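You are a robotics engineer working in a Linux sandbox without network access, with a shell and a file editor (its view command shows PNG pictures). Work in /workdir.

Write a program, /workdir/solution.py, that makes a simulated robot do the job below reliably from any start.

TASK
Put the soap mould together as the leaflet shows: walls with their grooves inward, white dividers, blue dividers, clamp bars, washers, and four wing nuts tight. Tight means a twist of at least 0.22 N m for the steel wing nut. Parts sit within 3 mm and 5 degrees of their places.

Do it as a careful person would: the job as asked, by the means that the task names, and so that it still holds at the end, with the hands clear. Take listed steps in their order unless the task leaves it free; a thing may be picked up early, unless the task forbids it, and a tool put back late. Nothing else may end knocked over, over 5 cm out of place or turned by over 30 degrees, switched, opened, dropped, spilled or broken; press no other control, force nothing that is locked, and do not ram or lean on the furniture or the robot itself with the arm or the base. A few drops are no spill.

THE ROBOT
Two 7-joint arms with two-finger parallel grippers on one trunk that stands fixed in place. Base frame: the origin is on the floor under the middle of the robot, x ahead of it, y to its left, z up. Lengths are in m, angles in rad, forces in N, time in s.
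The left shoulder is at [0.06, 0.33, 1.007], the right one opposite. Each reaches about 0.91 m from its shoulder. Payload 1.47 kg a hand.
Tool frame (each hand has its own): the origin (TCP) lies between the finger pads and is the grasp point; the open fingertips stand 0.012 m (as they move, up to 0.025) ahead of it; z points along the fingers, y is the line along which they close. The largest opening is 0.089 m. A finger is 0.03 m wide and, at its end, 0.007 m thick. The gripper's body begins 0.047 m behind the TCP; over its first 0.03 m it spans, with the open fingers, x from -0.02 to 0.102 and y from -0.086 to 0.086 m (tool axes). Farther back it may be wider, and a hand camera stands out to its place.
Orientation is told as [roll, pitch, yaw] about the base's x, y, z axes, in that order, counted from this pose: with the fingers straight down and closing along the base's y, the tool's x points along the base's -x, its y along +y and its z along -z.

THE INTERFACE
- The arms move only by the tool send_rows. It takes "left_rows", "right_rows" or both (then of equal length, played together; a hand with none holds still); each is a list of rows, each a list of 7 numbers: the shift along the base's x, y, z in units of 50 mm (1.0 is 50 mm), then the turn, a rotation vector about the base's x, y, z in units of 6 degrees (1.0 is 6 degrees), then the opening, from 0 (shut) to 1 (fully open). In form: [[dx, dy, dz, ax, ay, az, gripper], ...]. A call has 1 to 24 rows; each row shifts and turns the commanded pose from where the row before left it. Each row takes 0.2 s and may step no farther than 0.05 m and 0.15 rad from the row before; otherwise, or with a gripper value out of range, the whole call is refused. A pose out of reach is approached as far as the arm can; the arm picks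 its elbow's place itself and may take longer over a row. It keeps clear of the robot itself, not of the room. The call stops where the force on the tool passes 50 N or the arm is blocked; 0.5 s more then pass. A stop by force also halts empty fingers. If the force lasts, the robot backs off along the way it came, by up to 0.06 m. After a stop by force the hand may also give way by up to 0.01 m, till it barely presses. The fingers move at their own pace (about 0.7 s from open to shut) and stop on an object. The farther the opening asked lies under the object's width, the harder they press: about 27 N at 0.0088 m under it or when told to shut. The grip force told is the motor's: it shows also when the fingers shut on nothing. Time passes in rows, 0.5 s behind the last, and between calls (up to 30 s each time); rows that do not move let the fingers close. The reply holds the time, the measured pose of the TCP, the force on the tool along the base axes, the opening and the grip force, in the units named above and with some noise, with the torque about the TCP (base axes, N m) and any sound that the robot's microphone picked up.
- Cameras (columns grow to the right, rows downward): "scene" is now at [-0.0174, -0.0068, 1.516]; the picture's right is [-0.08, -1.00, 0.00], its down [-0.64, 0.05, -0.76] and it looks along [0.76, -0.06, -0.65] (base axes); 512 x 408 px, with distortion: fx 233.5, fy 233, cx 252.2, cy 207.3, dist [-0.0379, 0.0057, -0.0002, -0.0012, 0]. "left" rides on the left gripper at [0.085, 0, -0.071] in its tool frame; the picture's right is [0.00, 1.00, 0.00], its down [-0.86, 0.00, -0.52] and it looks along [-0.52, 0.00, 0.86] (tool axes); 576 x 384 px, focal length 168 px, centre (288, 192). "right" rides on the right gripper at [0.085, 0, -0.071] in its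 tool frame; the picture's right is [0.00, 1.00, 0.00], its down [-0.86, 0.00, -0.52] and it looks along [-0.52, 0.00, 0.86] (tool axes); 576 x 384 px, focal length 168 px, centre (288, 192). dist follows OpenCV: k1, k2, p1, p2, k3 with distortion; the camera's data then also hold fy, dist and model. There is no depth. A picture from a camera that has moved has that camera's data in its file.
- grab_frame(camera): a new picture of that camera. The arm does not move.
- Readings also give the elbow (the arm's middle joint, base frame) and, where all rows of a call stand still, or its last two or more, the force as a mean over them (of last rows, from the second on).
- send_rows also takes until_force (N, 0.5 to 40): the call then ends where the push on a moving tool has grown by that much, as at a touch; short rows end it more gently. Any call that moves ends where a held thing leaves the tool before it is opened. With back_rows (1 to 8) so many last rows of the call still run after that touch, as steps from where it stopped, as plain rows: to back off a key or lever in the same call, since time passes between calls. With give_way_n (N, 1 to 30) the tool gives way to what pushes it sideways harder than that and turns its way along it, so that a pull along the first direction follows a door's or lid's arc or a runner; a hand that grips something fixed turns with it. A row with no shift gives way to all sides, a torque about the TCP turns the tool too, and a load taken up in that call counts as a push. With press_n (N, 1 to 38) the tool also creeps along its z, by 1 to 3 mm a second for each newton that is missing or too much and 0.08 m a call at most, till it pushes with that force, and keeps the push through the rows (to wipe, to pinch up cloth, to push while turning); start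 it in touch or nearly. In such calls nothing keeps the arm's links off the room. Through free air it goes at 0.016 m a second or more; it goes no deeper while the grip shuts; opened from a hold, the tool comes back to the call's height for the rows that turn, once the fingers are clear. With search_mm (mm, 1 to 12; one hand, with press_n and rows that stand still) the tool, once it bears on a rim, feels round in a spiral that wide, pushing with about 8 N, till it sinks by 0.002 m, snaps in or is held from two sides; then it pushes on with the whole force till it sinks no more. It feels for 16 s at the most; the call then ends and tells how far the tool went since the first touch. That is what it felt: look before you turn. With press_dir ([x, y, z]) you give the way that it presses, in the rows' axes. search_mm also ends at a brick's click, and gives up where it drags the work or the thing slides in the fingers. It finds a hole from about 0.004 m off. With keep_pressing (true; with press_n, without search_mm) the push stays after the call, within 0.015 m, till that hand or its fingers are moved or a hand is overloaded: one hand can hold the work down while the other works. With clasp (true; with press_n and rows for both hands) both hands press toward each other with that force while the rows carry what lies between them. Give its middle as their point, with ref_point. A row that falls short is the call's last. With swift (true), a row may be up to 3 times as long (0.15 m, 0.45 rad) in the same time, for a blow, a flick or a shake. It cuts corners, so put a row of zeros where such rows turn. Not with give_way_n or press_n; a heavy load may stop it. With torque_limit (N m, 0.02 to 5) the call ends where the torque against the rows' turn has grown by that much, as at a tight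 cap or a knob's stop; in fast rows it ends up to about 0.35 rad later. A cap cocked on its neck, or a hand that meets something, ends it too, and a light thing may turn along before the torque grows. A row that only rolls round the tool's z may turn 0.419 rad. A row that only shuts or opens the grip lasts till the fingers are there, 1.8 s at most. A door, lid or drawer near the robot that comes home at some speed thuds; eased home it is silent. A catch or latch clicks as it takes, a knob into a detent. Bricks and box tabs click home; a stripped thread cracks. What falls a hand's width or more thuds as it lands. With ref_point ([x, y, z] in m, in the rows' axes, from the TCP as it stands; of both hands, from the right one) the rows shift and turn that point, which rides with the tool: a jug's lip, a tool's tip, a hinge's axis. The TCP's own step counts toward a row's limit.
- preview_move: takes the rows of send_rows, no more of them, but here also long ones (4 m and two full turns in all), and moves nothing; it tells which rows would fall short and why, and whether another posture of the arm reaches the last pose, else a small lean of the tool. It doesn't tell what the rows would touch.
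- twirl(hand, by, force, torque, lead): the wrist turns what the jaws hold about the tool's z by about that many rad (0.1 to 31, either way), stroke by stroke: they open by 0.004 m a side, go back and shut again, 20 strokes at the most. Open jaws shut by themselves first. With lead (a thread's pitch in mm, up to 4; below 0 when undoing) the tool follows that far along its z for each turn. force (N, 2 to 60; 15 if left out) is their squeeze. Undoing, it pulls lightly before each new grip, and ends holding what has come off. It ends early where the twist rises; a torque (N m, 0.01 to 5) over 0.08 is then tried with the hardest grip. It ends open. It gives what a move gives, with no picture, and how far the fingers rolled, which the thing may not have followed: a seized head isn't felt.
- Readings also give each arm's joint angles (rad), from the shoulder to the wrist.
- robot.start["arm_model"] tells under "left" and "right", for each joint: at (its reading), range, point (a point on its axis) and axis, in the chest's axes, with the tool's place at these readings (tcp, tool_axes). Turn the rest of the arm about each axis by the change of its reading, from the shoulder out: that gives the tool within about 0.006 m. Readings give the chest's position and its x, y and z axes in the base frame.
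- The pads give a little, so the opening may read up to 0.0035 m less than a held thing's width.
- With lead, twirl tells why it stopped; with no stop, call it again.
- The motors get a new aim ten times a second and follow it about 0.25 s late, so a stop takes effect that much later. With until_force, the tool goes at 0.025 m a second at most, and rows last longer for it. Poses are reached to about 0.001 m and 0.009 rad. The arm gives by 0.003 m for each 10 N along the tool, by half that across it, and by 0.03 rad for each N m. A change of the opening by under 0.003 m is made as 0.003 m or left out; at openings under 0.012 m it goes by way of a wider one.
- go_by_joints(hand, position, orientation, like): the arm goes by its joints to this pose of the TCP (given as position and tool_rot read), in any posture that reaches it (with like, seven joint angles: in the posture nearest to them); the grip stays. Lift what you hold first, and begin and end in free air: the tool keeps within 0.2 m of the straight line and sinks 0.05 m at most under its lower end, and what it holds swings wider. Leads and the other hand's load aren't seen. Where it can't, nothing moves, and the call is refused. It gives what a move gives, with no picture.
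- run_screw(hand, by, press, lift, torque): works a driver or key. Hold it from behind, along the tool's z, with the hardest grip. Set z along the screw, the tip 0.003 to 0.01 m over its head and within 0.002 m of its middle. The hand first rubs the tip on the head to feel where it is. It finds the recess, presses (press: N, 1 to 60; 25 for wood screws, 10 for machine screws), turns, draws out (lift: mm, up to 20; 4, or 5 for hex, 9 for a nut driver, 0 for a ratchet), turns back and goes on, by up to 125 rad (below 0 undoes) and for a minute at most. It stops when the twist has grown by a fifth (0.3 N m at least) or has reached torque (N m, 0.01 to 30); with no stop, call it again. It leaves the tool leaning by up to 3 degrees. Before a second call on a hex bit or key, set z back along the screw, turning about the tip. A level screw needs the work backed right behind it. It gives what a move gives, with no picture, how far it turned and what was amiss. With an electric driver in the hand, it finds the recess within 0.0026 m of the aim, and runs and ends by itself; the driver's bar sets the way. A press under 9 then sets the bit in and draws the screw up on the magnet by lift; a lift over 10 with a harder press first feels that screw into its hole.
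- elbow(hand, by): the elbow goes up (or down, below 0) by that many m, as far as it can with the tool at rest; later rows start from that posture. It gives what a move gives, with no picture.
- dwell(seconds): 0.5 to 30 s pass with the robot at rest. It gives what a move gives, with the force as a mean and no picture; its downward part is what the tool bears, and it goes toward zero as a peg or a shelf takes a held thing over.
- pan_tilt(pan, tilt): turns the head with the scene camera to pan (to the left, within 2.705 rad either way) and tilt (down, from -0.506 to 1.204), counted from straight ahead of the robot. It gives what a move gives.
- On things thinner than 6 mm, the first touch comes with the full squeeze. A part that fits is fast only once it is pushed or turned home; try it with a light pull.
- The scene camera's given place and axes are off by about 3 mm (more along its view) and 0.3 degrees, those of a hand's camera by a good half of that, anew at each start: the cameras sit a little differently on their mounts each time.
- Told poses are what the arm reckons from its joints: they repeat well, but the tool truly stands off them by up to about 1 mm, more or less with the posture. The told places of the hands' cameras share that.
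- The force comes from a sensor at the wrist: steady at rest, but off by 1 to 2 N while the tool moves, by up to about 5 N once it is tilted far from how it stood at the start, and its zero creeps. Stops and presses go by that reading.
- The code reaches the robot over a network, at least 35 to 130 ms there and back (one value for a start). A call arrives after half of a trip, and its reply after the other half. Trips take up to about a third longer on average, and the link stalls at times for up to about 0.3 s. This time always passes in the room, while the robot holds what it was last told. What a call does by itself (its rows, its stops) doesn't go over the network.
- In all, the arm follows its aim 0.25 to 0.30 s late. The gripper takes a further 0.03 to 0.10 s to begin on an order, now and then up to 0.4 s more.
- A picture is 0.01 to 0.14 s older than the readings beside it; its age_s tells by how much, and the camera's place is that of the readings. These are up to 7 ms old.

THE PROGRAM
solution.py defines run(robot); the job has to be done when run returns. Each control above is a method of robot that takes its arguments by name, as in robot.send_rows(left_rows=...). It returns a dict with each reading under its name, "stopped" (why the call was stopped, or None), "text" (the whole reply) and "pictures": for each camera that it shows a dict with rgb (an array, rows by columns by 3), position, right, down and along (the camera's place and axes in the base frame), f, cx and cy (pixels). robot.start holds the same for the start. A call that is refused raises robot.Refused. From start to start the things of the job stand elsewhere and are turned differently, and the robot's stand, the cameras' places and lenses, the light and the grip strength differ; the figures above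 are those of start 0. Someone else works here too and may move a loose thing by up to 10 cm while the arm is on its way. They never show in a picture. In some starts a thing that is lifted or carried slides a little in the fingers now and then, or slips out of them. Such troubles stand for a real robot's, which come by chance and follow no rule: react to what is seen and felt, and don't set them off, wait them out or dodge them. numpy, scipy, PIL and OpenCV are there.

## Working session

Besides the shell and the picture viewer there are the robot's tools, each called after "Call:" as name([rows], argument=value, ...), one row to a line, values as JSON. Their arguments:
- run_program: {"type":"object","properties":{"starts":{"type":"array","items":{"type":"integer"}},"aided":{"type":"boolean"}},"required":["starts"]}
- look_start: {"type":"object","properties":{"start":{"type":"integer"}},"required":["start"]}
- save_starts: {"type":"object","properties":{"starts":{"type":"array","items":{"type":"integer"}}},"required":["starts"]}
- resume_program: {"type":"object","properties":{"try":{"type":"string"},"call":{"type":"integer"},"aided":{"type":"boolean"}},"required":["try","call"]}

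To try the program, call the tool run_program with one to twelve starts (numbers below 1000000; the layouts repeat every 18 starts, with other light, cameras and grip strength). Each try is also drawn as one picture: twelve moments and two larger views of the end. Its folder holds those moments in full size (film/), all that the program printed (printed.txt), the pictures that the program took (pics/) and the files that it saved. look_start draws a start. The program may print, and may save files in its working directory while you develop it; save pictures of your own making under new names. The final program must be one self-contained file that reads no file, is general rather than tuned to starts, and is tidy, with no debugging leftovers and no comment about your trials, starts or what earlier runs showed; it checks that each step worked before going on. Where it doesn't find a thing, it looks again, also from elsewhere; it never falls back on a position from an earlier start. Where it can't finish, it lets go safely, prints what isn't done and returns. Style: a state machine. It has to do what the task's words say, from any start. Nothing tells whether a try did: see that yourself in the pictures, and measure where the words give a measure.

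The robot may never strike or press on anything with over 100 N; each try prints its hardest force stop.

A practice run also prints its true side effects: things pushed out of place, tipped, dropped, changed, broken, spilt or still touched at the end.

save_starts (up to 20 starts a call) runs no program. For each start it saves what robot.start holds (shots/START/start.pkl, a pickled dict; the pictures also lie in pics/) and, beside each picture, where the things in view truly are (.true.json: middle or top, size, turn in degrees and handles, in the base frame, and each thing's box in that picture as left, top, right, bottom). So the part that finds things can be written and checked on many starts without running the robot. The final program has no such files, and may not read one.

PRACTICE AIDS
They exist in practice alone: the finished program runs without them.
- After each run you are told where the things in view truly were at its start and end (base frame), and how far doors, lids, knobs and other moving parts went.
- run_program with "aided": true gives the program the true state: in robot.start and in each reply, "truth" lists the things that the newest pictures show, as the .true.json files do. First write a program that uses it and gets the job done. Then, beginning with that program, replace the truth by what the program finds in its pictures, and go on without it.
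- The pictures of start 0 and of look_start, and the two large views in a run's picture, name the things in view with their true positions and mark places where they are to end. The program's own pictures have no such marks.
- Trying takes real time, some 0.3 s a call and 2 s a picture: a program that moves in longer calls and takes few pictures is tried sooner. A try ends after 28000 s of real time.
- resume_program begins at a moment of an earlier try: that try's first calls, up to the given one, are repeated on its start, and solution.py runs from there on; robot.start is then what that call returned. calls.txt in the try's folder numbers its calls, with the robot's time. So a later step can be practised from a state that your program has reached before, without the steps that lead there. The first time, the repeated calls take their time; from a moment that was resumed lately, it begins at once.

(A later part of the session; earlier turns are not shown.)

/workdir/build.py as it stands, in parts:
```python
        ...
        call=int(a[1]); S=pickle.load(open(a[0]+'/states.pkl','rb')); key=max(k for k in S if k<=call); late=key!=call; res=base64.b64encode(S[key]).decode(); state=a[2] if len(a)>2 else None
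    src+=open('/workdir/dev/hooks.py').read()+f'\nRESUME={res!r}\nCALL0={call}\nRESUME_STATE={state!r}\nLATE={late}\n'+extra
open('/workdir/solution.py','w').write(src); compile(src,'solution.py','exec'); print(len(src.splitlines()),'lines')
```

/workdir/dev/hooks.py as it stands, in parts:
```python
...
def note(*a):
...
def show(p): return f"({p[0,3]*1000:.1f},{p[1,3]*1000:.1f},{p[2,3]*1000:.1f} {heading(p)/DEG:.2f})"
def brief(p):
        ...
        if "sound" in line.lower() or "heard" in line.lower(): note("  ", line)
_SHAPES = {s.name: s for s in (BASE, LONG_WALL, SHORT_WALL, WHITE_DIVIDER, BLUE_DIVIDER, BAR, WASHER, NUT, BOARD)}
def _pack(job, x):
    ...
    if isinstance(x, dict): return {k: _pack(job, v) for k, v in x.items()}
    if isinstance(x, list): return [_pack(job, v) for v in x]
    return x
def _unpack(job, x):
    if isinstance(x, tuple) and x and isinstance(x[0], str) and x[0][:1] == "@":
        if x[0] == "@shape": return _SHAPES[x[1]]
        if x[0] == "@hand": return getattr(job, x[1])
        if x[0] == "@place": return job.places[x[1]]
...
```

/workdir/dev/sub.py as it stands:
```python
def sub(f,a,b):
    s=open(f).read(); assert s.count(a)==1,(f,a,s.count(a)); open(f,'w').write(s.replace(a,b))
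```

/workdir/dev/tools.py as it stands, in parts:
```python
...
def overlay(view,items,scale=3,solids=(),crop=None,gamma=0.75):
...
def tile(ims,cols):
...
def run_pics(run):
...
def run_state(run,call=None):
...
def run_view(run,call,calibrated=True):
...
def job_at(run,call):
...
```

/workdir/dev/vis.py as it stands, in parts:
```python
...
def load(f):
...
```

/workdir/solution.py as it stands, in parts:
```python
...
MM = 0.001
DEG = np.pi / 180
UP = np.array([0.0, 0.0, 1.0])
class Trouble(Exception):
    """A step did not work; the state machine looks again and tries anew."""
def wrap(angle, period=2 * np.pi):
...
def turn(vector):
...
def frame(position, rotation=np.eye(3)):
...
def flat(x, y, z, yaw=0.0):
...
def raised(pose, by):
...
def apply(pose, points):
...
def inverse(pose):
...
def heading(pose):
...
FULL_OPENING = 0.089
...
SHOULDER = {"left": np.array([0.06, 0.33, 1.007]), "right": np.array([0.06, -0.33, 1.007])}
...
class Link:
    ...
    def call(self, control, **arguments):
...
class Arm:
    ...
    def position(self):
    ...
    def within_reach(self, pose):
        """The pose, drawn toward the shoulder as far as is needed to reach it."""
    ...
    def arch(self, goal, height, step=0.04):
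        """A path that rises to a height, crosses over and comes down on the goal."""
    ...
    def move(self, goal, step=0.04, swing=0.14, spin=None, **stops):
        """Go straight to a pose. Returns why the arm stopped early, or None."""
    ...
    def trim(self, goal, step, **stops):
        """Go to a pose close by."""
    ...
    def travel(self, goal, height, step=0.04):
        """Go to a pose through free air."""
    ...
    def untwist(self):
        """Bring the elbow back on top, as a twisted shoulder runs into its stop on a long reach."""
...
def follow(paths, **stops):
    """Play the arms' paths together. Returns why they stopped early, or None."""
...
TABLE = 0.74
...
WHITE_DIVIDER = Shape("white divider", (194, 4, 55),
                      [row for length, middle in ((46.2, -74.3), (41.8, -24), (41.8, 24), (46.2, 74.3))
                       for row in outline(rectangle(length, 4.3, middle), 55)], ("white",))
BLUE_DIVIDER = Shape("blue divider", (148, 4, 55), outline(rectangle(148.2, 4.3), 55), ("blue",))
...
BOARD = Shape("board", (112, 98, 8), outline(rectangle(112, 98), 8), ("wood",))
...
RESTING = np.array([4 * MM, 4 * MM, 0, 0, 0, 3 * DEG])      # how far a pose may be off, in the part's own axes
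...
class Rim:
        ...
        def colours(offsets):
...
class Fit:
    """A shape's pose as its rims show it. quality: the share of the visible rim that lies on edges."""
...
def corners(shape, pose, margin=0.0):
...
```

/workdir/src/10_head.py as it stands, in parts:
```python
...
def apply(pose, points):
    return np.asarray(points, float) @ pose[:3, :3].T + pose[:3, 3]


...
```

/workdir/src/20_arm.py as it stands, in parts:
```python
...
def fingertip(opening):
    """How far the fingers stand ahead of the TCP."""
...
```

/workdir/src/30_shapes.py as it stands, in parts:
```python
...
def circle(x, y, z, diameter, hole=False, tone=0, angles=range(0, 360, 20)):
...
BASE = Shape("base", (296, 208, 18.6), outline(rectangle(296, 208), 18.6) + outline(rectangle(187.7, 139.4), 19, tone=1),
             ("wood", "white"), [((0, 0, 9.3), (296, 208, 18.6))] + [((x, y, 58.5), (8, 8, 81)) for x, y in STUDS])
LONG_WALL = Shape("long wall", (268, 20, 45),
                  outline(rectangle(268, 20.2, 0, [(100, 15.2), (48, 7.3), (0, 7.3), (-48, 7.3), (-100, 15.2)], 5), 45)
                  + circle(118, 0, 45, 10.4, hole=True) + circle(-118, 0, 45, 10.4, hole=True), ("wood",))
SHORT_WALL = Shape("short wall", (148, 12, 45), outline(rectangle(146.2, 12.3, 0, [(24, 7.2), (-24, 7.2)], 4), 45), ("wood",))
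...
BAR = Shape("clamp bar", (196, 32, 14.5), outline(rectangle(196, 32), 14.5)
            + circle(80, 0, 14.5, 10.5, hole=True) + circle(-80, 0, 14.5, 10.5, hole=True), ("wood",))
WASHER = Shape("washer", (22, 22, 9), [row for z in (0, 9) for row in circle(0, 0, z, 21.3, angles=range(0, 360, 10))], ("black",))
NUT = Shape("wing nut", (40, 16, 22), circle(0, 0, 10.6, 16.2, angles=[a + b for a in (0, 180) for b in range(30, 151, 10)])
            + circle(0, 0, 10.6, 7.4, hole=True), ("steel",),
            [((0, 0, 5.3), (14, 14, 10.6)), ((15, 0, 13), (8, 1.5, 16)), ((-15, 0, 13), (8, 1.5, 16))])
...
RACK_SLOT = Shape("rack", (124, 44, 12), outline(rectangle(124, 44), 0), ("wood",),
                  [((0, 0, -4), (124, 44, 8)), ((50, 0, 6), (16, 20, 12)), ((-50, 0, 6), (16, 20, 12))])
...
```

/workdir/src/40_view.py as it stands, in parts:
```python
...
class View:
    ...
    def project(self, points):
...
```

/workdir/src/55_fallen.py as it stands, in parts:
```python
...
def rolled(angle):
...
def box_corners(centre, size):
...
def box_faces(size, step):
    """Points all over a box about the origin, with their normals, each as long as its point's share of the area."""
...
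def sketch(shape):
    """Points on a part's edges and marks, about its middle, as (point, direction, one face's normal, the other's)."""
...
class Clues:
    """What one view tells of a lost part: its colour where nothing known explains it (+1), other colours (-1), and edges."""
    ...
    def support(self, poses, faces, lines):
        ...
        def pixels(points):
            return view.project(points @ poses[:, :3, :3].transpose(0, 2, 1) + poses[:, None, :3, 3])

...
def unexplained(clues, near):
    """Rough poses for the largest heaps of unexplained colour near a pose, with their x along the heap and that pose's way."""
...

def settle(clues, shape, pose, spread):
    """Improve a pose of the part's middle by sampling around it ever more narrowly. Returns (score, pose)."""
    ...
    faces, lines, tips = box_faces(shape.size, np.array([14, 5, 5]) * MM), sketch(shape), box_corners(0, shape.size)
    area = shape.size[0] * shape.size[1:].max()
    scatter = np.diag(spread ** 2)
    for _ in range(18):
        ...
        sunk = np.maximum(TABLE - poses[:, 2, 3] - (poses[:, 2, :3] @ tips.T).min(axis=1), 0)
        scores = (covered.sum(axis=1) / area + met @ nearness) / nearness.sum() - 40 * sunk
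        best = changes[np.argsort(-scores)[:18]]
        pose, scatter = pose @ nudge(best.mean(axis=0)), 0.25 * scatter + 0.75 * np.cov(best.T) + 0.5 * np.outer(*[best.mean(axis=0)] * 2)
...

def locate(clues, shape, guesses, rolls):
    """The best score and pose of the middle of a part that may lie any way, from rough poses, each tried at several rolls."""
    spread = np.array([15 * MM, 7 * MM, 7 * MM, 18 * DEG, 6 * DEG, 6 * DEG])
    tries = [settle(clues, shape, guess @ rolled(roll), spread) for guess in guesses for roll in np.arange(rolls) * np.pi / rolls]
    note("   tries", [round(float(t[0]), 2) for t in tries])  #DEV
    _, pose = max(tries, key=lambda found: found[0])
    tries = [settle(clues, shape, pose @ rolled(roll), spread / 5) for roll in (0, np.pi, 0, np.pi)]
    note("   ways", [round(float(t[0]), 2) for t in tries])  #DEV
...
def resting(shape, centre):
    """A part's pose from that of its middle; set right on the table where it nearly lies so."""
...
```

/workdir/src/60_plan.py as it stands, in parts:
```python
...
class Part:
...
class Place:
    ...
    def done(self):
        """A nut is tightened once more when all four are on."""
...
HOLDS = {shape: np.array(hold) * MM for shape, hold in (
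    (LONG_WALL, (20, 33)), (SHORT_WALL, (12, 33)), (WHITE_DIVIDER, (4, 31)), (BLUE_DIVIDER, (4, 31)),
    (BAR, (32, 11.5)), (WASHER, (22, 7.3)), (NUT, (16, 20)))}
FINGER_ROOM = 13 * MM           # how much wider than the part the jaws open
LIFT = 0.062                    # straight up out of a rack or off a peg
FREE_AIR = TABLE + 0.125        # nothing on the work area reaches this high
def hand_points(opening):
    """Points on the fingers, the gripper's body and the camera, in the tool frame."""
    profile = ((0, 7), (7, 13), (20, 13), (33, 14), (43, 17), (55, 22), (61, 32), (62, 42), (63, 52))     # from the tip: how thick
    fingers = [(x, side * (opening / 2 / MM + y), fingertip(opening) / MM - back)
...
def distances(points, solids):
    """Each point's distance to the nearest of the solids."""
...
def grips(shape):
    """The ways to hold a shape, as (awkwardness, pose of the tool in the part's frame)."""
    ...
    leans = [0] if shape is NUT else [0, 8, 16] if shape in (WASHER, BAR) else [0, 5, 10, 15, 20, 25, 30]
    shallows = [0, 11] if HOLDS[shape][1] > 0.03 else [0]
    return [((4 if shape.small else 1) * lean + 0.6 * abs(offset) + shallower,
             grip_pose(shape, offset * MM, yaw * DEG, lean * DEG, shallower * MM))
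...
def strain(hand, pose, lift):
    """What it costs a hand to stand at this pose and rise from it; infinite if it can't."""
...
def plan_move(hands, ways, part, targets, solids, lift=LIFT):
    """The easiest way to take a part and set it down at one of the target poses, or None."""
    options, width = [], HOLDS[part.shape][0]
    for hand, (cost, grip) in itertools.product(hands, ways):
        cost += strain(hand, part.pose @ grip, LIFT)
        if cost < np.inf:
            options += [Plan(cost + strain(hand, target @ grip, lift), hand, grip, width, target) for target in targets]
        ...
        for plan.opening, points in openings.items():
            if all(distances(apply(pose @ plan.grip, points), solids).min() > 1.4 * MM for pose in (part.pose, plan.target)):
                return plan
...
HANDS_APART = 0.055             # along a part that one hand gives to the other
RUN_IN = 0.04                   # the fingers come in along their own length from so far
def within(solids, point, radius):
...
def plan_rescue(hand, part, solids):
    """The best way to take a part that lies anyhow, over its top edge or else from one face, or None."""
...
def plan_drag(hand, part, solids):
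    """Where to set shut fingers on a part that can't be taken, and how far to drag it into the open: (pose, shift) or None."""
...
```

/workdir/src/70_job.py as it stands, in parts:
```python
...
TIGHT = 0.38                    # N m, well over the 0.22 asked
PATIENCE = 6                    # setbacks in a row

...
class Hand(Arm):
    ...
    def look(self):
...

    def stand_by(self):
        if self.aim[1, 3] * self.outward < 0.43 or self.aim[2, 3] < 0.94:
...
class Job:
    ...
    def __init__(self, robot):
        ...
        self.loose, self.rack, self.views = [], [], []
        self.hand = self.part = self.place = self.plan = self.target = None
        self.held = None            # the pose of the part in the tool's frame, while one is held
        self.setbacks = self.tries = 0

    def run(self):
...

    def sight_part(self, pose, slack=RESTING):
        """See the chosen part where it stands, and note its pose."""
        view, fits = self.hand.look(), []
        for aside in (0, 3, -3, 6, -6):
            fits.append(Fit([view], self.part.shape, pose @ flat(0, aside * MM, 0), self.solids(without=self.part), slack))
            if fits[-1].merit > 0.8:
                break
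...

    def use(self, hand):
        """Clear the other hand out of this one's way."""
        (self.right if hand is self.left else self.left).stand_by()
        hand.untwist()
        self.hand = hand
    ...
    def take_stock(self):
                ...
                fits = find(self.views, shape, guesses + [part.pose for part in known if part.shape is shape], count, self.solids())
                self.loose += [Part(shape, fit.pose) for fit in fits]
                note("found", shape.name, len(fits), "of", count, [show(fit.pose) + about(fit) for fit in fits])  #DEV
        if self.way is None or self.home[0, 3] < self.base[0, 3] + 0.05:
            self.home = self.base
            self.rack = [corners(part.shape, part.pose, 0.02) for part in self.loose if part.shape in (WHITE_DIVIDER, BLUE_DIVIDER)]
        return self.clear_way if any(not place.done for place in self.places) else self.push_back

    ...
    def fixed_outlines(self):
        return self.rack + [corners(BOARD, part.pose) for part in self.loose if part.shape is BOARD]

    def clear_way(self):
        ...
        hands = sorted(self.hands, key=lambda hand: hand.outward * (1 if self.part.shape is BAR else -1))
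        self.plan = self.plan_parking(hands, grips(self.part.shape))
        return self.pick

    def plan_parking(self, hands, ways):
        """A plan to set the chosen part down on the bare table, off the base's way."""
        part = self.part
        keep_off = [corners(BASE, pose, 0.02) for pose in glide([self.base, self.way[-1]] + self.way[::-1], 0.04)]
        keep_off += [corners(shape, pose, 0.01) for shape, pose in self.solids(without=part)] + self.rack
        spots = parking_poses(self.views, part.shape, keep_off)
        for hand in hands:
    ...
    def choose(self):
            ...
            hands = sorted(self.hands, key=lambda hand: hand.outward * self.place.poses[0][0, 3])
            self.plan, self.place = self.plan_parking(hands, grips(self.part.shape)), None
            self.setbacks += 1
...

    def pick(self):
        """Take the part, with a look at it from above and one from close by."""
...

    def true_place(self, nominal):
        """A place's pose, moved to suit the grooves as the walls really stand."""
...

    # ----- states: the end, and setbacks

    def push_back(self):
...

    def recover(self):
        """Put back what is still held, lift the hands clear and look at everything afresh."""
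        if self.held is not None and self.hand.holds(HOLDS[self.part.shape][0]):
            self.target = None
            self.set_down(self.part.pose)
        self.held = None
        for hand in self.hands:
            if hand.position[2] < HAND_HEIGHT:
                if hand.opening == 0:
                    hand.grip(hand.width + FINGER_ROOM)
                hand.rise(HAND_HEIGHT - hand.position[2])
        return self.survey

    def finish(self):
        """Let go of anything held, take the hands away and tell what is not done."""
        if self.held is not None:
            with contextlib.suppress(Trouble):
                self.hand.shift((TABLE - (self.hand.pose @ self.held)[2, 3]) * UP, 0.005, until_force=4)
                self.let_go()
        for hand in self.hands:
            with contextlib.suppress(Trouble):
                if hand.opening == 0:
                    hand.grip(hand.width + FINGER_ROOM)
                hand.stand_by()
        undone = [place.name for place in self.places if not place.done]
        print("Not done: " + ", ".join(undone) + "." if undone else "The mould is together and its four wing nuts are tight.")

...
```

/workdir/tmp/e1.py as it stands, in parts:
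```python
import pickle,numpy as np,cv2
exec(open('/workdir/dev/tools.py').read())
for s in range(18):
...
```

```bash
cd /workdir && python - <<'E'
exec(open('dev/sub.py').read())
f='src/60_plan.py'
sub(f,'''    """The easiest way to take a part and set it down at one of the target poses, or None."""
    options, width = [], HOLDS[part.shape][0]
    for hand, (cost, grip) in itertools.product(hands, ways):
        cost += strain(hand, part.pose @ grip, LIFT)
''','''    """The easiest way to take a part (unless it has no pose, being in hand) and set it down at one of the targets, or None."""
    options, width, starts = [], HOLDS[part.shape][0], [] if part.pose is None else [part.pose]
    for hand, (cost, grip) in itertools.product(hands, ways):
        cost += sum(strain(hand, pose @ grip, LIFT) for pose in starts)
''')
sub(f,"for pose in (part.pose, plan.target)):","for pose in [*starts, plan.target]):")
f='src/70_job.py'
sub(f,"PATIENCE = 6 ","PATIENCE = 9 ")
sub(f,'''    def stand_by(self):''','''    def point_down(self):
        """Swing a level hand back to pointing down, away from what was before it."""
        axis = self.aim[:3, 2]
        if axis[2] > -0.5:
            swing = np.cross(UP, axis) * np.arccos(-axis[2]) / np.hypot(*axis[:2])
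            self.move(frame(self.aim[:3, 3] - 0.11 * axis, turn(swing) @ self.aim[:3, :3]), spin=0.0)

    def retreat(self):
        """Open the fingers, draw them back along their length and come up into free air."""
        if self.opening == 0:
            self.grip(self.width + FINGER_ROOM)
        self.move(self.within_reach(self.aim @ frame((0, 0, -0.06))), 0.012, spin=0.0)
        self.point_down()
        if self.aim[2, 3] < HAND_HEIGHT:
            self.rise(HAND_HEIGHT - self.aim[2, 3])

    def stand_by(self):''')
sub(f,'''        self.held = None            # the pose of the part in the tool's frame, while one is held
''','''        self.held = None            # the pose of the part in the tool's frame, while one is held
        self.refuge = None          # where that part is put down after a setback
''')
sub(f,'''    def sight_part(self, pose, slack=RESTING):
        """See the chosen part where it stands, and note its pose."""
        view, fits = self.hand.look(), []
        for aside in (0, 3, -3, 6, -6):
            fits.append(Fit([view], self.part.shape, pose @ flat(0, aside * MM, 0), self.solids(without=self.part), slack))
''','''    def sight_part(self, hand, pose):
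        """See the chosen part where it stands, and note its pose."""
        view, fits = hand.look(), []
        for aside in (0, 3, -3, 6, -6):
            fits.append(Fit([view], self.part.shape, pose @ flat(0, aside * MM, 0), self.solids(without=self.part)))
''')
sub(f,'''    def use(self, hand):
        """Clear the other hand out of this one's way."""
        (self.right if hand is self.left else self.left).stand_by()
''','''    def other(self, hand):
        return self.right if hand is self.left else self.left

    def use(self, hand):
        """Clear the other hand out of this one's way."""
        self.other(hand).stand_by()
''')
sub(f,'''        self.target = None
        for shape, heights in STANDS_ON.items():''','''        self.target, missing = None, []
        for shape, heights in STANDS_ON.items():''')
sub(f,'''                self.loose += [Part(shape, fit.pose) for fit in fits]
''','''                if self.setbacks > 1 and self.part and not shape.small:     # a part that gives trouble twice may be leaning
                    fits = [fit for fit in fits if np.linalg.norm(fit.pose[:3, 3] - self.part.pose[:3, 3]) > 0.015]
                self.loose += [Part(shape, fit.pose) for fit in fits]
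                missing += [shape] * (shape in MARKS and len(fits) < count)
''')
sub(f,'''            self.home = self.base
            self.rack = [corners(part.shape, part.pose, 0.02) for part in self.loose if part.shape in (WHITE_DIVIDER, BLUE_DIVIDER)]
''','''            self.home, self.way = self.base, [flat(*WORK, TABLE, -np.pi / 2)]
            self.rack = [(part.shape, part.pose) for part in self.loose if part.shape in (WHITE_DIVIDER, BLUE_DIVIDER)]
        if missing:
            if not self.part or self.part.shape not in missing:
                self.part = Part(missing[0], self.part.pose if self.part else self.base)
            return self.seek_fallen
''')
sub(f,"        return self.rack + [corners(BOARD","        return [corners(*divider, 0.02) for divider in self.rack] + [corners(BOARD")
sub(f,"self.plan = self.plan_parking(hands, grips(self.part.shape))\n        return self.pick\n\n    def plan_parking(self, hands, ways):\n        \"\"\"A plan to set the chosen part down on the bare table, off the base's way.\"\"\"\n        part = self.part\n",
 "self.plan = self.plan_parking(self.part, hands, grips(self.part.shape))\n        return self.pick\n\n    def plan_parking(self, part, hands, ways):\n        \"\"\"A plan to set a part down on the bare table, off the base's way.\"\"\"\n")
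sub(f,"self.solids(without=part)] + self.rack\n","self.solids(without=part)] + self.fixed_outlines()\n")
sub(f,"self.plan_parking(hands, grips(self.part.shape)), None","self.plan_parking(self.part, hands, grips(self.part.shape)), None")
s=open(f).read()
a=s.index("    def pick(self):"); b=s.index("    def true_place")
s=s[:a]+'''    def take(self, plan):
        """Shut a hand on the chosen part, after a look at it from above and one from close by."""
        part, hand, grip, depth = self.part, plan.hand, plan.grip, HOLDS[self.part.shape][1]
        note("pick", part.shape.name, show(part.pose), hand.side, "grip", brief(grip), "to", show(plan.target), round(plan.cost, 1), plan.opening)  #DEV
        hand.opening = plan.width + 3 * FINGER_ROOM
        above = hand.within_reach(raised(part.pose @ grip, depth + 0.05))
        hand.travel(above, max(HAND_HEIGHT, above[2, 3]))
        self.sight_part(hand, part.pose)
        hand.opening = plan.opening
        hand.trim(raised(part.pose @ grip, depth + 8 * MM), 0.008)
        self.sight_part(hand, part.pose)
        if hand.trim(part.pose @ grip, 0.005, until_force=5):
            raise Trouble(f"the fingers met something at the {part.shape.name}")
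        self.shut(plan)
        centred = hand.pose @ inverse(grip)
        along = apply(inverse(centred), part.pose[:3, 3])[0]
        part.pose = flat(*centred[:2, 3], part.pose[2, 3], heading(centred)) @ flat(along, 0, 0)
        self.held = inverse(hand.pose) @ part.pose

    def shut(self, plan):
        plan.hand.grip(0.0)
        note("  gripped", round(plan.hand.width, 4), brief(inverse(self.part.pose @ plan.grip) @ plan.hand.pose), plan.hand.force)  #DEV
        if not plan.hand.holds(plan.width):
            raise Trouble(f"the fingers did not get the {self.part.shape.name}")
        self.hand, self.plan, self.held = plan.hand, plan, inverse(plan.hand.pose) @ self.part.pose

    def lift(self, by):
        hand, self.refuge = self.hand, self.part.pose
        low = raised(hand.aim, 0.02)
        if follow({hand: hand.path(low, 0.005, spin=0.0) + hand.path(hand.within_reach(raised(hand.aim, by)), 0.015, spin=0.0, start=low)}):
            raise Trouble(f"the {self.part.shape.name} did not come up")

    def pick(self):
        self.use(self.plan.hand)
        self.take(self.plan)
        self.loose.remove(self.part)
        self.lift(LIFT)
        return self.insert if self.place else self.set_aside

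    def carry(self, pose):
        """Bring the held part to a pose in free air."""
        goal = pose @ inverse(self.held)
        self.hand.travel(goal, FREE_AIR + goal[2, 3] - pose[2, 3], 0.03)
        self.feel_held()

    def feel_held(self):
        if not self.hand.holds(self.plan.width):
            raise Trouble(f"the {self.part.shape.name} slipped out of the fingers")

    def let_go(self):
        self.hand.grip(self.plan.opening)
        self.part.pose, self.held = self.hand.pose @ self.held, None
        self.hand.rise()
        self.hand.opening = 0.06

    def set_down(self, pose):
        hand = self.hand
        self.carry(raised(pose, 0.045))
        stopped = hand.trim(raised(pose, -4 * MM) @ inverse(self.held), 0.004, until_force=9)
        note("  set down", stopped, brief(inverse(pose) @ hand.pose @ self.held), hand.force)  #DEV
        self.let_go()

    def set_aside(self):
        self.set_down(self.plan.target)
        self.sight_part(self.hand, self.plan.target)
        self.loose.append(self.part)
        self.part = None
        return self.survey if self.setbacks else self.clear_way

'''+s[b:]
a=s.index("    def recover(self):"); b=s.index("        undone = [")
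s=s[:a]+'''    def recover(self):
        """Lift the hands clear, put down what is still held and look at everything afresh."""
        if self.held is not None and not self.hand.holds(self.plan.width):
            self.part.pose, self.held = self.hand.pose @ self.held, None
        for hand in self.hands:
            if self.held is None or hand is not self.hand:
                hand.retreat()
        if self.held is not None:
            self.target = None
            self.other(self.hand).stand_by()
            self.hand.point_down()
            self.set_down(self.refuge)
        return self.survey

    def finish(self):
        """Let go of anything held, take the hands away and tell what is not done."""
        if self.held is not None:
            with contextlib.suppress(Trouble):
                self.hand.point_down()
                self.hand.shift((TABLE - (self.hand.pose @ self.held)[2, 3]) * UP, 0.005, until_force=4)
        for hand in self.hands:
            with contextlib.suppress(Trouble):
                if hand.opening == 0 or hand.aim[2, 3] < HAND_HEIGHT:
                    hand.retreat()
                hand.stand_by()
'''+s[b:]
s=s.replace('''    # ----- states: the end, and setbacks
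''','''    # ----- states: a part that has fallen

    def surroundings(self):
        return self.solids() + [(RACK_SLOT, pose) for _, pose in self.rack]

    def seek_fallen(self):
        """Find the part, however it lies, in the survey's pictures and then from close by."""
        part, solids, colour = self.part, self.surroundings(), self.part.shape.colours[0]
        clues = [Clues(view, colour, solids) for view in self.views]
        last = flat(*part.pose[:2, 3], TABLE + 0.04, heading(part.pose))
        _, centre = locate(clues, part.shape, unexplained(clues, last) + [last], 3)
        hand = self.use(self.left if centre[1, 3] > 0 else self.right)
        hand.opening = FULL_OPENING
        views = [hand.look_from(overhead(centre[0, 3] + x, centre[1, 3] + y, 1.0))
                 for x, y in ((-0.09, -0.06), (0.01, -0.1), (0.07, 0), (0.01, 0.1), (-0.09, 0.06))]
        score, centre = locate([Clues(view, colour, solids) for view in views], part.shape, [centre], 6)
        note("fallen", part.shape.name, round(score, 2), show(centre), centre[:3, 2])  #DEV
        fallen_note(self, views, centre)  #DEV
        if score < 0.4:
            raise Trouble(f"one {part.shape.name} is not to be seen")
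        part.pose, self.place = resting(part.shape, centre), None
        self.plan = plan_rescue(hand, part, solids)
        self.setbacks += 1
        return self.lift_fallen if self.plan else self.drag

    def drag(self):
        """Draw the part into the open, under the tips of the shut fingers."""
        hand, way = self.hand, plan_drag(self.hand, self.part, self.surroundings())
        if not way:
            raise Trouble(f"the {self.part.shape.name} lies where it can't be taken")
        pose, shift = way
        note("drag", show(pose), shift * 1000)  #DEV
        hand.opening = 0.0
        hand.travel(hand.within_reach(raised(pose, HAND_HEIGHT - pose[2, 3])), HAND_HEIGHT)
        if not hand.trim(raised(pose, 0.03), 0.005, until_force=3):
            hand.trim(raised(pose, -8 * MM), 0.002, until_force=3)
        note("  touched", brief(inverse(pose) @ hand.pose))  #DEV
        if hand.position[2] > pose[2, 3] + 0.015:
            raise Trouble(f"the fingers met something over the {self.part.shape.name}")
        hand.shift(shift, 0.004, press_n=4, press_dir=[0, 0, -1], until_force=15)
        hand.aim, self.part.pose = hand.pose, frame(shift) @ self.part.pose
        hand.rise()
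        return self.recover

    def lift_fallen(self):
        """Take the part as it lies. The fingers feel for what it lies on, and back off by as much as they grow in shutting."""
        part, plan, hand = self.part, self.plan, self.hand
        pose, hand.opening = part.pose @ plan.grip, plan.opening
        note("rescue", show(part.pose), part.pose[:3, 2], "grip", brief(plan.grip), round(plan.cost), plan.width, round(plan.opening, 4))  #DEV
        before = pose @ frame((0, 0, -RUN_IN))
        hand.travel(hand.within_reach(raised(before, max(0.025, HAND_HEIGHT + 0.01 - before[2, 3]))), HAND_HEIGHT + 0.01)
        growth = fingertip(plan.width) - fingertip(plan.opening)
        if not hand.trim(before, 0.005, until_force=4):
            hand.trim(pose @ frame((0, 0, growth + 2.5 * MM)), 0.002, until_force=4)
        note("  reached", brief(inverse(pose) @ hand.pose))  #DEV
        if np.linalg.norm(hand.position - pose[:3, 3]) > 0.01:
            raise Trouble(f"the fingers met something at the fallen {part.shape.name}")
        hand.trim(hand.aim @ frame((0, 0, -growth - 0.3 * MM)), 0.002)
        self.shut(plan)
        self.lift(max(0.03, FREE_AIR - apply(part.pose, box_corners(*part.shape.boxes[0]))[:, 2].min()))
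        self.feel_held()
        if plan.width != part.shape.size[1]:
            return self.hand_over
        plan.target = self.refuge = self.plan_parking(Part(part.shape, None), [hand], [(0, inverse(self.held))]).target
        return self.set_aside

    def hand_over(self):
        """Turn the part upright in the air, and let the other hand take it by its top edge."""
        part, giver, taker, grip = self.part, self.hand, self.other(self.hand), inverse(self.held)
        spot = np.array([0.52, -0.06 * giver.outward, 0.95])
        x, y, _ = spot - SHOULDER[giver.side]
        upright = flat(0, 0, 0, np.arctan2(y, x) - np.arctan2(grip[1, 2], grip[0, 2]))
        giver.travel(frame(spot, (upright @ rolled(-np.sign(grip[1, 2]) * np.pi / 2) @ grip)[:3, :3]), spot[2], 0.03)
        if giver.move(frame(spot, (upright @ grip)[:3, :3]), swing=0.1, spin=0.0):
            raise Trouble(f"the {part.shape.name} was not turned upright")
        self.feel_held()
        pose = giver.pose @ self.held
        part.pose = flat(*pose[:3, 3], heading(pose))
        ways = [(cost, way) for cost, way in grips(part.shape) if way[2, 2] < -0.999 and abs(way[0, 3] - grip[0, 3]) > HANDS_APART]
        taker.untwist()
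        self.take(self.plan_parking(part, [taker], ways))
        self.refuge = self.plan.target
        note("  forces", giver.force, taker.force)  #DEV
        giver.retreat()
        giver.stand_by()
        return self.set_aside

    # ----- states: the end, and setbacks
''')
open(f,'w').write(s)
open('dev/hooks.py','a').write('''
_FALLEN = {}
def fallen_note(job, views, centre):
    shape = job.part.shape
    T = _TRUTH.get(job.link.count, ([],))[0]
    size = shape.size[0]
    near = min((t for t in T if abs(t["size"][0] - size) < 0.002 and abs(t["size"][1] - shape.size[1]) < 0.002), key=lambda t: np.linalg.norm(np.subtract(t["centre"], centre[:3, 3])), default=None)
    if near: note("   truth err", (centre[:3, 3] - near["centre"]) * 1000, "yaw", near["yaw"], "tilt", near["tilt"], "mine", round(np.arccos(centre[2, 2]) / DEG))
    _FALLEN[job.link.count] = dict(shape=shape.name, centre=centre, truth=near, solids=[(s.name, p) for s, p in job.surroundings()], side=job.hand.side)
    pickle.dump(_FALLEN, open("fallen.pkl", "wb"))
''')
open('dev/tools.py','a').write('def fallen_note(*a): pass\n')
E
cat > dev/drop.py <<'E'
# dev only: lets go of the carried part at a random point of its way, DROPS times, then stops after the part is seated
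_R = np.random.default_rng(SEED)
_n = [0]
_insert = Job.insert
def _drop_insert(self):
    if _n[0] >= DROPS or self.part.shape.small:
        if self.part.shape.small or _n[0] >= DROPS + 1: raise SystemExit
        _n[0] += 1
        return _insert(self)
    if _skip[0]:
        _skip[0] = False
        return _insert(self)
    _n[0] += 1; _skip[0] = bool(SKIP)
    hand, place = self.hand, self.place
    nominal = min(place.poses, key=lambda pose: abs(wrap(heading(self.base @ pose) - heading(self.plan.target))))
    pose = raised(self.base @ nominal, place.entry - nominal[2, 3] + SAG)
    goal = pose @ inverse(self.held)
    path = hand.arch(goal, FREE_AIR + goal[2, 3] - pose[2, 3], 0.03)
    k = int(_R.integers(0, len(path) - 1))
    rows = hand.rows(path[:k + 3])
    for row in rows[k:]: row[6] = (self.plan.width + 0.012) / FULL_OPENING
    note("DROP", _n[0], self.part.shape.name, "row", k, "of", len(path), show(path[k]))
    for first in range(0, len(rows), 24):
        self.link.call("send_rows", **{hand.side + "_rows": rows[first:first + 24]})
    hand.aim, hand.opening = hand.pose, self.plan.width + 0.012
    self.setbacks = 0
    raise Trouble("dropped on purpose")
_skip = [False]
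_drop_insert.__name__ = "insert"
Job.insert = _drop_insert
def run(robot):
    try: Job(robot).run()
    except SystemExit: pass
E
cat > mkdrop <<'E'
#!/bin/bash
# mkdrop SEED DROPS SKIP [run call state]
(echo "SEED,DROPS,SKIP=$1,$2,$3"; cat dev/drop.py) > /tmp/extra.py; shift 3; python build.py dev /tmp/extra.py "$@"
E
chmod +x mkdrop; sed -i 's/for s in (BASE, LONG_WALL, SHORT_WALL, WHITE_DIVIDER, BLUE_DIVIDER, BAR, WASHER, NUT, BOARD)}/for s in (BASE, LONG_WALL, SHORT_WALL, WHITE_DIVIDER, BLUE_DIVIDER, BAR, WASHER, NUT, BOARD, RACK_SLOT)}/' dev/hooks.py dev/tools.py
python - <<'E'
exec(open('/workdir/dev/sub.py').read())
sub('/workdir/dev/hooks.py','''    if isinstance(x, list): return [_pack(job, v) for v in x]
''','''    if isinstance(x, list): return [_pack(job, v) for v in x]
    if isinstance(x, tuple): return ("@tuple", [_pack(job, v) for v in x])
''')
sub('/workdir/dev/hooks.py','''        if x[0] == "@hand"''','''        if x[0] == "@tuple": return tuple(_unpack(job, x[1]))
        if x[0] == "@hand"''')
E
./mkdrop 1 6 1; python -m pyflakes solution.py 2>/dev/null | head
```

```text
1861 lines
```

```bash
cd /workdir && cat > /tmp/pl.py <<'E'
exec(open('/workdir/dev/tools.py').read())
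class H(Arm):
    def __init__(s,side): s.side=side; s.outward=1 if side=='left' else -1
n=d=0
for run in sorted(glob.glob('runs/01[89]_*')+glob.glob('runs/020_*')):
    for k,b in pickle.load(open(run+'/states.pkl','rb')).items():
        S=pickle.loads(b)
        if S['state']!='pick' or S['rest']['place'] is None: continue
        J=job_at(run,k); J.hands=[H('left'),H('right')]
        part=J.loose[S['rest']['part'][1]]; place=J.places[S['rest']['place'][1]]
        p=J.plan_for(part,place); o=S['rest']['plan'][1]; n+=1
        if p is None or abs(p.cost-o['cost'])>0.01 or p.opening!=o['opening']: d+=1; print(run,k,place.name,round(o['cost'],1),o['opening'],p and (round(p.cost,1),p.opening))
print(n,d)
E
time python /tmp/pl.py
```

```text
runs/020_start60 721 near left wing nut 2.2 0.029 None
363 1
real	0m9.580s
user	0m9.350s
sys	0m0.158s
```

```bash
cd /workdir && cat > /tmp/pl2.py <<'E'
exec(open('/workdir/dev/tools.py').read())
run,k='runs/020_start60',721
S=run_state(run,k); J=job_at(run,k); part=J.loose[S['rest']['part'][1]]; o=S['rest']['plan'][1]
P=hand_points(0.029)
for pose in (part.pose,o['target']):
    for s in J.solids(without=part):
        d=distances(apply(pose@o['grip'],P),[s])
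        if d.min()<0.006: print(show(pose),s[0].name,show(s[1]),d.min(),P[d.argmin()]*1000)
E
python /tmp/pl2.py
```

```text
(590.7,-199.8,748.0 yaw 142.00 tilt 0.00) board (564.9,-231.3,740.0 yaw 94.80 tilt 0.00) 0.0020000000000000087 [-15.   14.5  25. ]
(590.7,-199.8,748.0 yaw 142.00 tilt 0.00) clamp bar (524.7,-123.2,804.6 yaw -0.09 tilt 0.00) 0.0 [-15.  -66.5 -38. ]
(445.9,113.1,828.1 yaw -120.15 tilt 0.00) washer (446.0,112.9,819.1 yaw -30.15 tilt 0.00) 0.0038925129375363106 [-7.5 14.5 25. ]
```

```bash
cd /workdir && python - <<'E'
exec(open('dev/sub.py').read())
f='src/60_plan.py'
sub(f,"(61, 32), (62, 42), (63, 52))     # from the tip: how thick","(60, 32), (61 + 100 * opening, 42), (62 + 200 * opening, 51))")
sub(f,"shallows = [0, 11] if HOLDS[shape][1] > 0.03 else [0]","shallows = [0, 11] if HOLDS[shape][1] > 0.03 else [0, 4] if shape is NUT else [0]")
sub(f,'''    return [((4 if shape.small else 1) * lean + 0.6 * abs(offset) + shallower,''','''    return [((4 if shape.small else 1) * (lean + shallower) + 0.6 * abs(offset),''')
E
python /tmp/pl.py; ./mkdrop 1 6 1
```

```text
runs/020_start60 721 near left wing nut 2.2 0.029 (np.float64(2.2), np.float64(0.02315))
363 1
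1861 lines
```

Call:
run_program(starts=[66], aided=true)

```text
start 66: the program ran to its end; ended at 726 s after 320 calls; force stops 0; side effects: none; picture: runs/025_start66/film.png
truly, at the start (base frame, m): mould base middle [0.735, -0.038, 0.789], turned -90.0 degrees; long mould wall middle [0.666, 0.164, 0.762], turned 176.0 degrees; short mould wall middle [0.78, 0.278, 0.762], turned 170.0 degrees; clamp bar middle [0.499, -0.057, 0.747], turned -106.0 degrees; long mould wall middle [0.645, 0.225, 0.762], turned 179.0 degrees; short mould wall middle [0.78, 0.35, 0.762], turned -158.0 degrees; clamp bar middle [0.587, -0.018, 0.747], turned -92.0 degrees; long white divider middle [0.776, -0.267, 0.775], turned -15.0 degrees; long white divider middle [0.765, -0.306, 0.775], turned -15.0 degrees; short blue divider middle [0.755, -0.344, 0.775], turned -15.0 degrees; short blue divider middle [0.744, -0.383, 0.775], turned -15.0 degrees; short blue divider middle [0.734, -0.421, 0.775], turned -15.0 degrees; thick washer middle [0.542, 0.338, 0.752], turned -90.0 degrees; thick washer middle [0.6, 0.338, 0.752], turned -90.0 degrees; thick washer middle [0.543, 0.278, 0.752], turned -90.0 degrees; thick washer middle [0.601, 0.278, 0.752], turned -90.0 degrees
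truly, at the end (base frame, m): mould base middle [0.53, -0.013, 0.789], turned -91.0 degrees; long mould wall middle [0.666, 0.161, 0.762], turned 175.0 degrees; short mould wall middle [0.78, 0.278, 0.762], turned 170.0 degrees; clamp bar middle [0.58, -0.51, 0.747], turned 90.0 degrees; long mould wall middle [0.634, 0.144, 0.762], turned 175.0 degrees; short mould wall middle [0.78, 0.35, 0.762], turned -158.0 degrees; clamp bar middle [0.501, -0.511, 0.747], turned 90.0 degrees; long white divider middle [0.776, -0.267, 0.775], turned -15.0 degrees; long white divider middle [0.765, -0.306, 0.775], turned -15.0 degrees; short blue divider middle [0.755, -0.344, 0.775], turned -15.0 degrees; short blue divider middle [0.744, -0.383, 0.775], turned -15.0 degrees; short blue divider middle [0.734, -0.421, 0.775], turned -15.0 degrees; thick washer middle [0.542, 0.338, 0.752], turned -90.0 degrees; thick washer middle [0.6, 0.338, 0.752], turned -90.0 degrees; thick washer middle [0.543, 0.278, 0.752], turned -90.0 degrees; thick washer middle [0.601, 0.278, 0.752], turned -90.0 degrees
Setback: dropped on purpose.
Setback: there is no room to set the long wall aside.
Setback: the fingers did not get the long wall.
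Setback: there is no room to set the long wall aside.
Setback: the fingers did not get the long wall.
Setback: there is no room to set the long wall aside.
Setback: the fingers did not get the long wall.
Not done: far long wall, near long wall, right short wall, left short wall, far white divider, near white divider, middle blue divider, left blue divider, right blue divider, left clamp bar, right clamp bar, far right washer, far left washer, near right washer, near left washer, far right wing nut, far left wing nut, near right wing nut, near left wing nut.
```

```bash
cd /workdir; W=220 ./lg 025_start66 400 | grep -v 'seen\|hover\|  down\|mould (\|seated' | head -150
```

```text
[23 34s] untwist right [0.888, -0.457, -1.072, 2.225, -0.436, 1.178, 0.038] [-0.307, -0.197, -0.012, 2.244, -0.007, 1.091, -0.312] <-0.2,-0.4,0.3 r -0.1,0.0,0.21>
[27 39s] survey (733.7,-38.8,740.0 -90.37) m=0.81 n=667
[30 48s] untwist left [0.541, -0.283, -0.799, 2.236, -0.222, 1.115, -0.143] [-0.305, -0.194, -0.016, 2.241, -0.003, 1.094, -0.321] <-0.2,-0.1,0.4 r 0.1,-0.0,0.06>
[38 64s] calibrated left <-0.4,-1.4,-2.8 r -0.1,-0.2,0.08> 0.99
[47 84s] calibrated right <-0.9,-0.1,-0.7 r 0.0,0.0,-0.11> 0.89
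[47 84s] way ['(735.8,-38.4,740.0 -90.36)', '(523.0,-10.0,740.0 -90.00)'] [0.0, 0.0, 1.0, 1.0, 0.0, 0.0] 0.018
[47 84s] pick clamp bar (587.9,-19.0,740.0 87.78) right grip <0.0,0.0,28.0 r 180.0,-0.0,0.00> to (500.0,-510.0,740.0 -90.00) 4.4 0.045
[53 122s]   gripped 0.0319 <-0.2,-0.3,-0.4 r 0.1,-0.3,-0.07> [-0.1, -0.3, 0.9]
[57 135s]   set down touch@13 <1.0,1.1,2.3 r 0.1,0.0,0.13> [0.5, -0.1, 0.9]
[60 138s] way ['(735.8,-38.4,740.0 -90.36)', '(523.0,-10.0,740.0 -90.00)'] [0.0, 0.0, 1.0, 0.0, 0.0, 0.0] 0.018
[60 138s] pick clamp bar (499.7,-58.0,740.0 73.94) right grip <0.0,0.0,28.0 r 180.0,-0.0,0.00> to (580.0,-510.0,740.0 -90.00) 3.9 0.045
[67 150s]   gripped 0.0319 <-0.2,0.5,0.9 r 0.0,0.0,-0.12> [0.6, -0.1, 0.2]
[71 163s]   set down touch@13 <0.8,0.1,-0.2 r 0.0,0.0,-0.22> [0.2, 0.2, 0.6]
[74 166s] way ['(735.8,-38.4,740.0 -90.36)', '(523.0,-10.0,740.0 -90.00)'] [0.0, 0.0, 0.0, 0.0, 0.0, 0.0] 0.018
[85 194s] slid None [1.2, 3.1, -0.3] [1.6, -2.9, 0.4]
[90 200s] pick long wall (645.7,223.9,740.0 179.24) left grip <0.0,0.0,37.0 r 0.0,180.0,0.00> to (610.1,-15.0,759.6 89.14) 2.4 0.033
[96 209s]   gripped 0.0199 <-0.3,-0.5,0.7 r 0.1,-0.1,0.25> [0.4, 0.1, -0.3]
[97 211s] DROP 1 long wall row 7 of 16 (630.5,124.1,901.3 -38.41)
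[98 214s] TROUBLE dropped on purpose
[121 241s] untwist right [0.674, -0.325, -0.909, 2.227, -0.281, 1.138, -0.089] [-0.3, -0.195, -0.019, 2.243, -0.003, 1.093, -0.316] <0.1,-0.4,0.4 r -0.1,0.2,0.12>
[125 246s] survey (530.9,-11.8,740.0 -90.83) m=0.99 n=718
[125 246s] TROUBLE there is no room to set the long wall aside
[129 282s] untwist left [0.565, -0.332, -0.773, 2.094, -0.243, 1.293, -0.113] [-0.3, -0.227, -0.019, 2.101, -0.003, 1.265, -0.319] <0.1,-0.0,0.1 r -0.1,0.1,-0.06>
[150 306s] untwist right [0.513, -0.272, -0.773, 2.231, -0.208, 1.119, -0.15] [-0.318, -0.194, -0.005, 2.239, -0.002, 1.094, -0.321] <0.4,0.2,0.1 r -0.1,0.0,-0.02>
[154 312s] survey (529.6,-14.0,740.0 -90.96) m=0.94 n=668
[154 312s]    tries [0.54, 0.38, 0.43, 0.44, 0.13, 0.14, 0.43, 0.37, 0.41]
[154 312s]    ways [0.53, 0.41, 0.53, 0.41]
[165 354s]    tries [0.59, 0.59, 0.57, 0.57, 0.42, 0.42]
[165 354s]    ways [0.6, 0.42, 0.6, 0.42]
[165 354s] fallen long wall 0.6 (662.0,160.0,771.6 173.59) [-0.11, -0.99, 0.07]
[165 354s]    truth err [-4.03, -11.02, 9.62] yaw 173.0 tilt 0 mine 86
[165 354s] rescue (664.5,182.3,770.0 173.59) [-0.11, -0.99, 0.07] grip <-30.0,-13.9,22.5 r 0.0,127.3,127.28> 38 0.045 0.065
[168 375s]   reached <0.6,-1.0,6.5 r 0.2,0.1,-0.01>
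[170 382s]   gripped 0.0401 <1.0,-1.1,1.6 r 0.2,-0.2,-0.03> [-0.4, 0.1, -0.9]
[170 382s] TROUBLE the fingers did not get the long wall
[195 411s] untwist right [0.403, -0.255, -0.674, 2.239, -0.178, 1.107, -0.171] [-0.312, -0.195, -0.01, 2.243, -0.002, 1.091, -0.318] <0.2,0.2,-0.3 r 0.0,0.2,0.14>
[199 416s] survey (529.6,-13.8,740.0 -90.90) m=0.94 n=703
[199 416s] TROUBLE there is no room to set the long wall aside
[222 473s] untwist right [0.501, -0.272, -0.763, 2.232, -0.209, 1.119, -0.152] [-0.305, -0.194, -0.016, 2.241, 0.0, 1.094, -0.323] <0.1,-0.3,0.5 r 0.2,0.0,-0.06>
[226 478s] survey (530.9,-11.9,740.0 -90.84) m=0.97 n=724
[226 478s]    tries [0.55, 0.42, 0.43, 0.43, 0.34, 0.3, 0.53, 0.4, 0.42]
[226 478s]    ways [0.53, 0.42, 0.53, 0.42]
[229 514s] untwist left [0.953, -0.497, -1.119, 2.215, -0.475, 1.203, 0.068] [-0.304, -0.19, -0.017, 2.239, -0.003, 1.096, -0.319] <-0.0,0.2,0.6 r -0.0,-0.1,-0.05>
[239 523s]    tries [0.58, 0.48, 0.53, 0.55, 0.4, 0.4]
[239 523s]    ways [0.59, 0.41, 0.59, 0.41]
[239 523s] fallen long wall 0.59 (661.7,158.8,770.7 174.00) [-0.1, -0.98, 0.15]
[239 523s]    truth err [-4.3, -11.17, 8.71] yaw 174.0 tilt 0 mine 81
[239 523s] rescue (664.0,181.0,767.3 174.00) [-0.1, -0.98, 0.15] grip <-30.0,-13.9,22.5 r 0.0,127.3,127.28> 47 0.045 0.065
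[242 544s]   reached <0.5,0.5,7.2 r 0.0,-0.1,-0.20>
[244 551s]   gripped 0.0401 <0.6,0.3,1.6 r 0.1,0.1,-0.29> [-0.1, 0.4, 2.0]
[244 551s] TROUBLE the fingers did not get the long wall
[269 581s] untwist right [0.421, -0.258, -0.689, 2.241, -0.185, 1.105, -0.169] [-0.305, -0.199, -0.016, 2.246, -0.003, 1.089, -0.321] <-0.4,-0.2,-0.0 r 0.0,0.2,-0.03>
[273 586s] survey (531.0,-11.8,740.0 -90.85) m=0.98 n=732
[273 586s] TROUBLE there is no room to set the long wall aside
[296 643s] untwist right [0.485, -0.265, -0.749, 2.232, -0.197, 1.117, -0.157] [-0.312, -0.195, -0.012, 2.241, 0.002, 1.094, -0.326] <-0.6,-0.3,-0.0 r 0.1,0.2,-0.12>
[300 650s] survey (529.6,-13.7,740.0 -90.95) m=0.92 n=700
[300 650s]    tries [0.55, 0.41, 0.43, 0.45, 0.47, 0.41, 0.53, 0.39, 0.42]
[300 650s]    ways [0.54, 0.42, 0.54, 0.42]
[311 692s]    tries [0.56, 0.56, 0.55, 0.53, 0.4, 0.4]
[311 692s]    ways [0.58, 0.41, 0.58, 0.41]
[311 692s] fallen long wall 0.58 (661.1,153.7,771.1 174.46) [-0.1, -0.98, 0.15]
[311 692s]    truth err [-4.86, -11.33, 9.07] yaw 174.0 tilt 0 mine 81
[311 692s] rescue (663.3,175.8,767.7 174.46) [-0.1, -0.98, 0.15] grip <-40.0,-13.9,22.5 r 0.0,127.3,127.28> 46 0.045 0.065
[314 712s]   reached <0.8,0.9,4.9 r -0.2,0.1,0.06>
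[316 719s]   gripped 0.0401 <1.2,-0.8,0.1 r 0.3,0.1,-0.04> [2.1, 2.4, 1.0]
[316 719s] TROUBLE the fingers did not get the long wall
```

```bash
cd /workdir && python - <<'E'
exec(open('dev/sub.py').read())
f='src/55_fallen.py'
sub(f,'''def settle(clues, shape, pose, spread):''','''def settle(clues, shape, solids, pose, spread):''')
sub(f,'''    area = shape.size[0] * shape.size[1:].max()
''','''    area, core = shape.size[0] * shape.size[1:].max(), box_faces(shape.size - 3 * MM, np.array([30, 12, 12]) * MM)[0]
    solids = within(solids, pose[:3, 3], shape.size[0] / 2)
''')
sub(f,'''        scores = (covered.sum(axis=1) / area + met @ nearness) / nearness.sum() - 40 * sunk
''','''        clash = distances(apply(poses, core).reshape(-1, 3), solids).reshape(len(poses), -1) == 0
        scores = (covered.sum(axis=1) / area + met @ nearness) / nearness.sum() - 40 * sunk - 1.5 * clash.mean(axis=1)
''')
sub(f,"view.project(points @ poses[:, :3, :3].transpose(0, 2, 1) + poses[:, None, :3, 3])","view.project(apply(poses, points))")
s=open(f).read().replace("def locate(clues, shape, guesses, rolls)","def locate(clues, shape, solids, guesses, rolls)").replace("settle(clues, shape, guess","settle(clues, shape, solids, guess").replace("settle(clues, shape, pose @","settle(clues, shape, solids, pose @")
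open(f,'w').write(s)
sub('src/10_head.py','''    return np.asarray(points, float) @ pose[:3, :3].T + pose[:3, 3]''','''    """Points as moved by a pose, or by each of a row of poses."""
    return np.asarray(points, float) @ pose[..., :3, :3].swapaxes(-1, -2) + (pose[:3, 3] if pose.ndim == 2 else pose[:, None, :3, 3])''')
f='src/70_job.py'
sub(f,"locate(clues, part.shape, unex","locate(clues, part.shape, solids, unex")
sub(f,"for view in views], part.shape, [centre], 6)","for view in views], part.shape, solids, [centre], 6)")
E
cat > /tmp/l2.py <<'E'
exec(open('/workdir/dev/tools.py').read())
import time
SS={s.name:s for s in (BASE, LONG_WALL, SHORT_WALL, WHITE_DIVIDER, BLUE_DIVIDER, BAR, WASHER, NUT, BOARD,RACK_SLOT)}
def draw(v,shape,centre,half=(130,90),k=3):
    u=v.project(centre[None,:3,3])[0]; x=int(np.clip(u[0]-half[0],0,576-2*half[0])); y=int(np.clip(u[1]-half[1],0,384-2*half[1]))
    im=overlay(v,[],k,gamma=0.85)
    P=apply(centre,sketch(shape)[0])
    for uv in v.project(P): cv2.circle(im,tuple(np.int32(np.round(((uv+0.5)*k-0.5)*8))),12,(255,0,255),-1,cv2.LINE_AA,3)
    return im[y*k:(y+2*half[1])*k,x*k:(x+2*half[0])*k]
def case(run,call):
    F=pickle.load(open(run+'/fallen.pkl','rb'))[call]
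    V=[run_view(run,p[0]) for p in [p for p in run_pics(run) if p[0]<=call][-17:]]
    return F,SS[F['shape']],[(SS[n],p) for n,p in F['solids']],V[:12],V[12:]
def err(F,centre):
    t=F['truth']
    return t and (np.round((centre[:3,3]-t['centre'])*1000,1).tolist(),'tilt',t['tilt'],round(np.arccos(centre[2,2])/DEG),'yaw',t['yaw'],round(heading(centre)/DEG))
if __name__=='__main__':
  ims=[]
  for a in sys.argv[1:]:
    run,call=a.split(':'); run=glob.glob('runs/'+run+'*')[0]
    F,shape,solids,S,V=case(run,int(call)); t=time.time()
    C=[Clues(v,shape.colours[0],solids) for v in V]
    s,c=locate(C,shape,solids,[F['centre']],6)
    print(a,shape.name,round(s,2),err(F,c),round(time.time()-t,1))
    ims+=[draw(V[i],shape,c,(130,110),2) for i in (0,2,3)]
  cv2.imwrite('/tmp/a.png',tile(ims,3))
E
python /tmp/l2.py 025:165 025:239 025:311
```

```text
   tries [0.42, 0.44, 0.59, 0.57, 0.59, 0.37]
   ways [0.61, 0.59, 0.61, 0.59]
025:165 long wall 0.61 ([0.6, -1.1, 1.0], 'tilt', 0, 2, 'yaw', 173.0, 173) 10.0
   tries [0.38, 0.4, 0.58, 0.57, 0.39, 0.35]
   ways [0.6, 0.58, 0.6, 0.58]
025:239 long wall 0.6 ([0.7, -1.1, 0.9], 'tilt', 0, 2, 'yaw', 174.0, 174) 10.0
   tries [0.39, 0.39, 0.56, 0.55, 0.43, 0.35]
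   ways [0.58, 0.56, 0.58, 0.57]
025:311 long wall 0.58 ([0.2, -1.2, 0.9], 'tilt', 0, 2, 'yaw', 174.0, 174) 10.0
```

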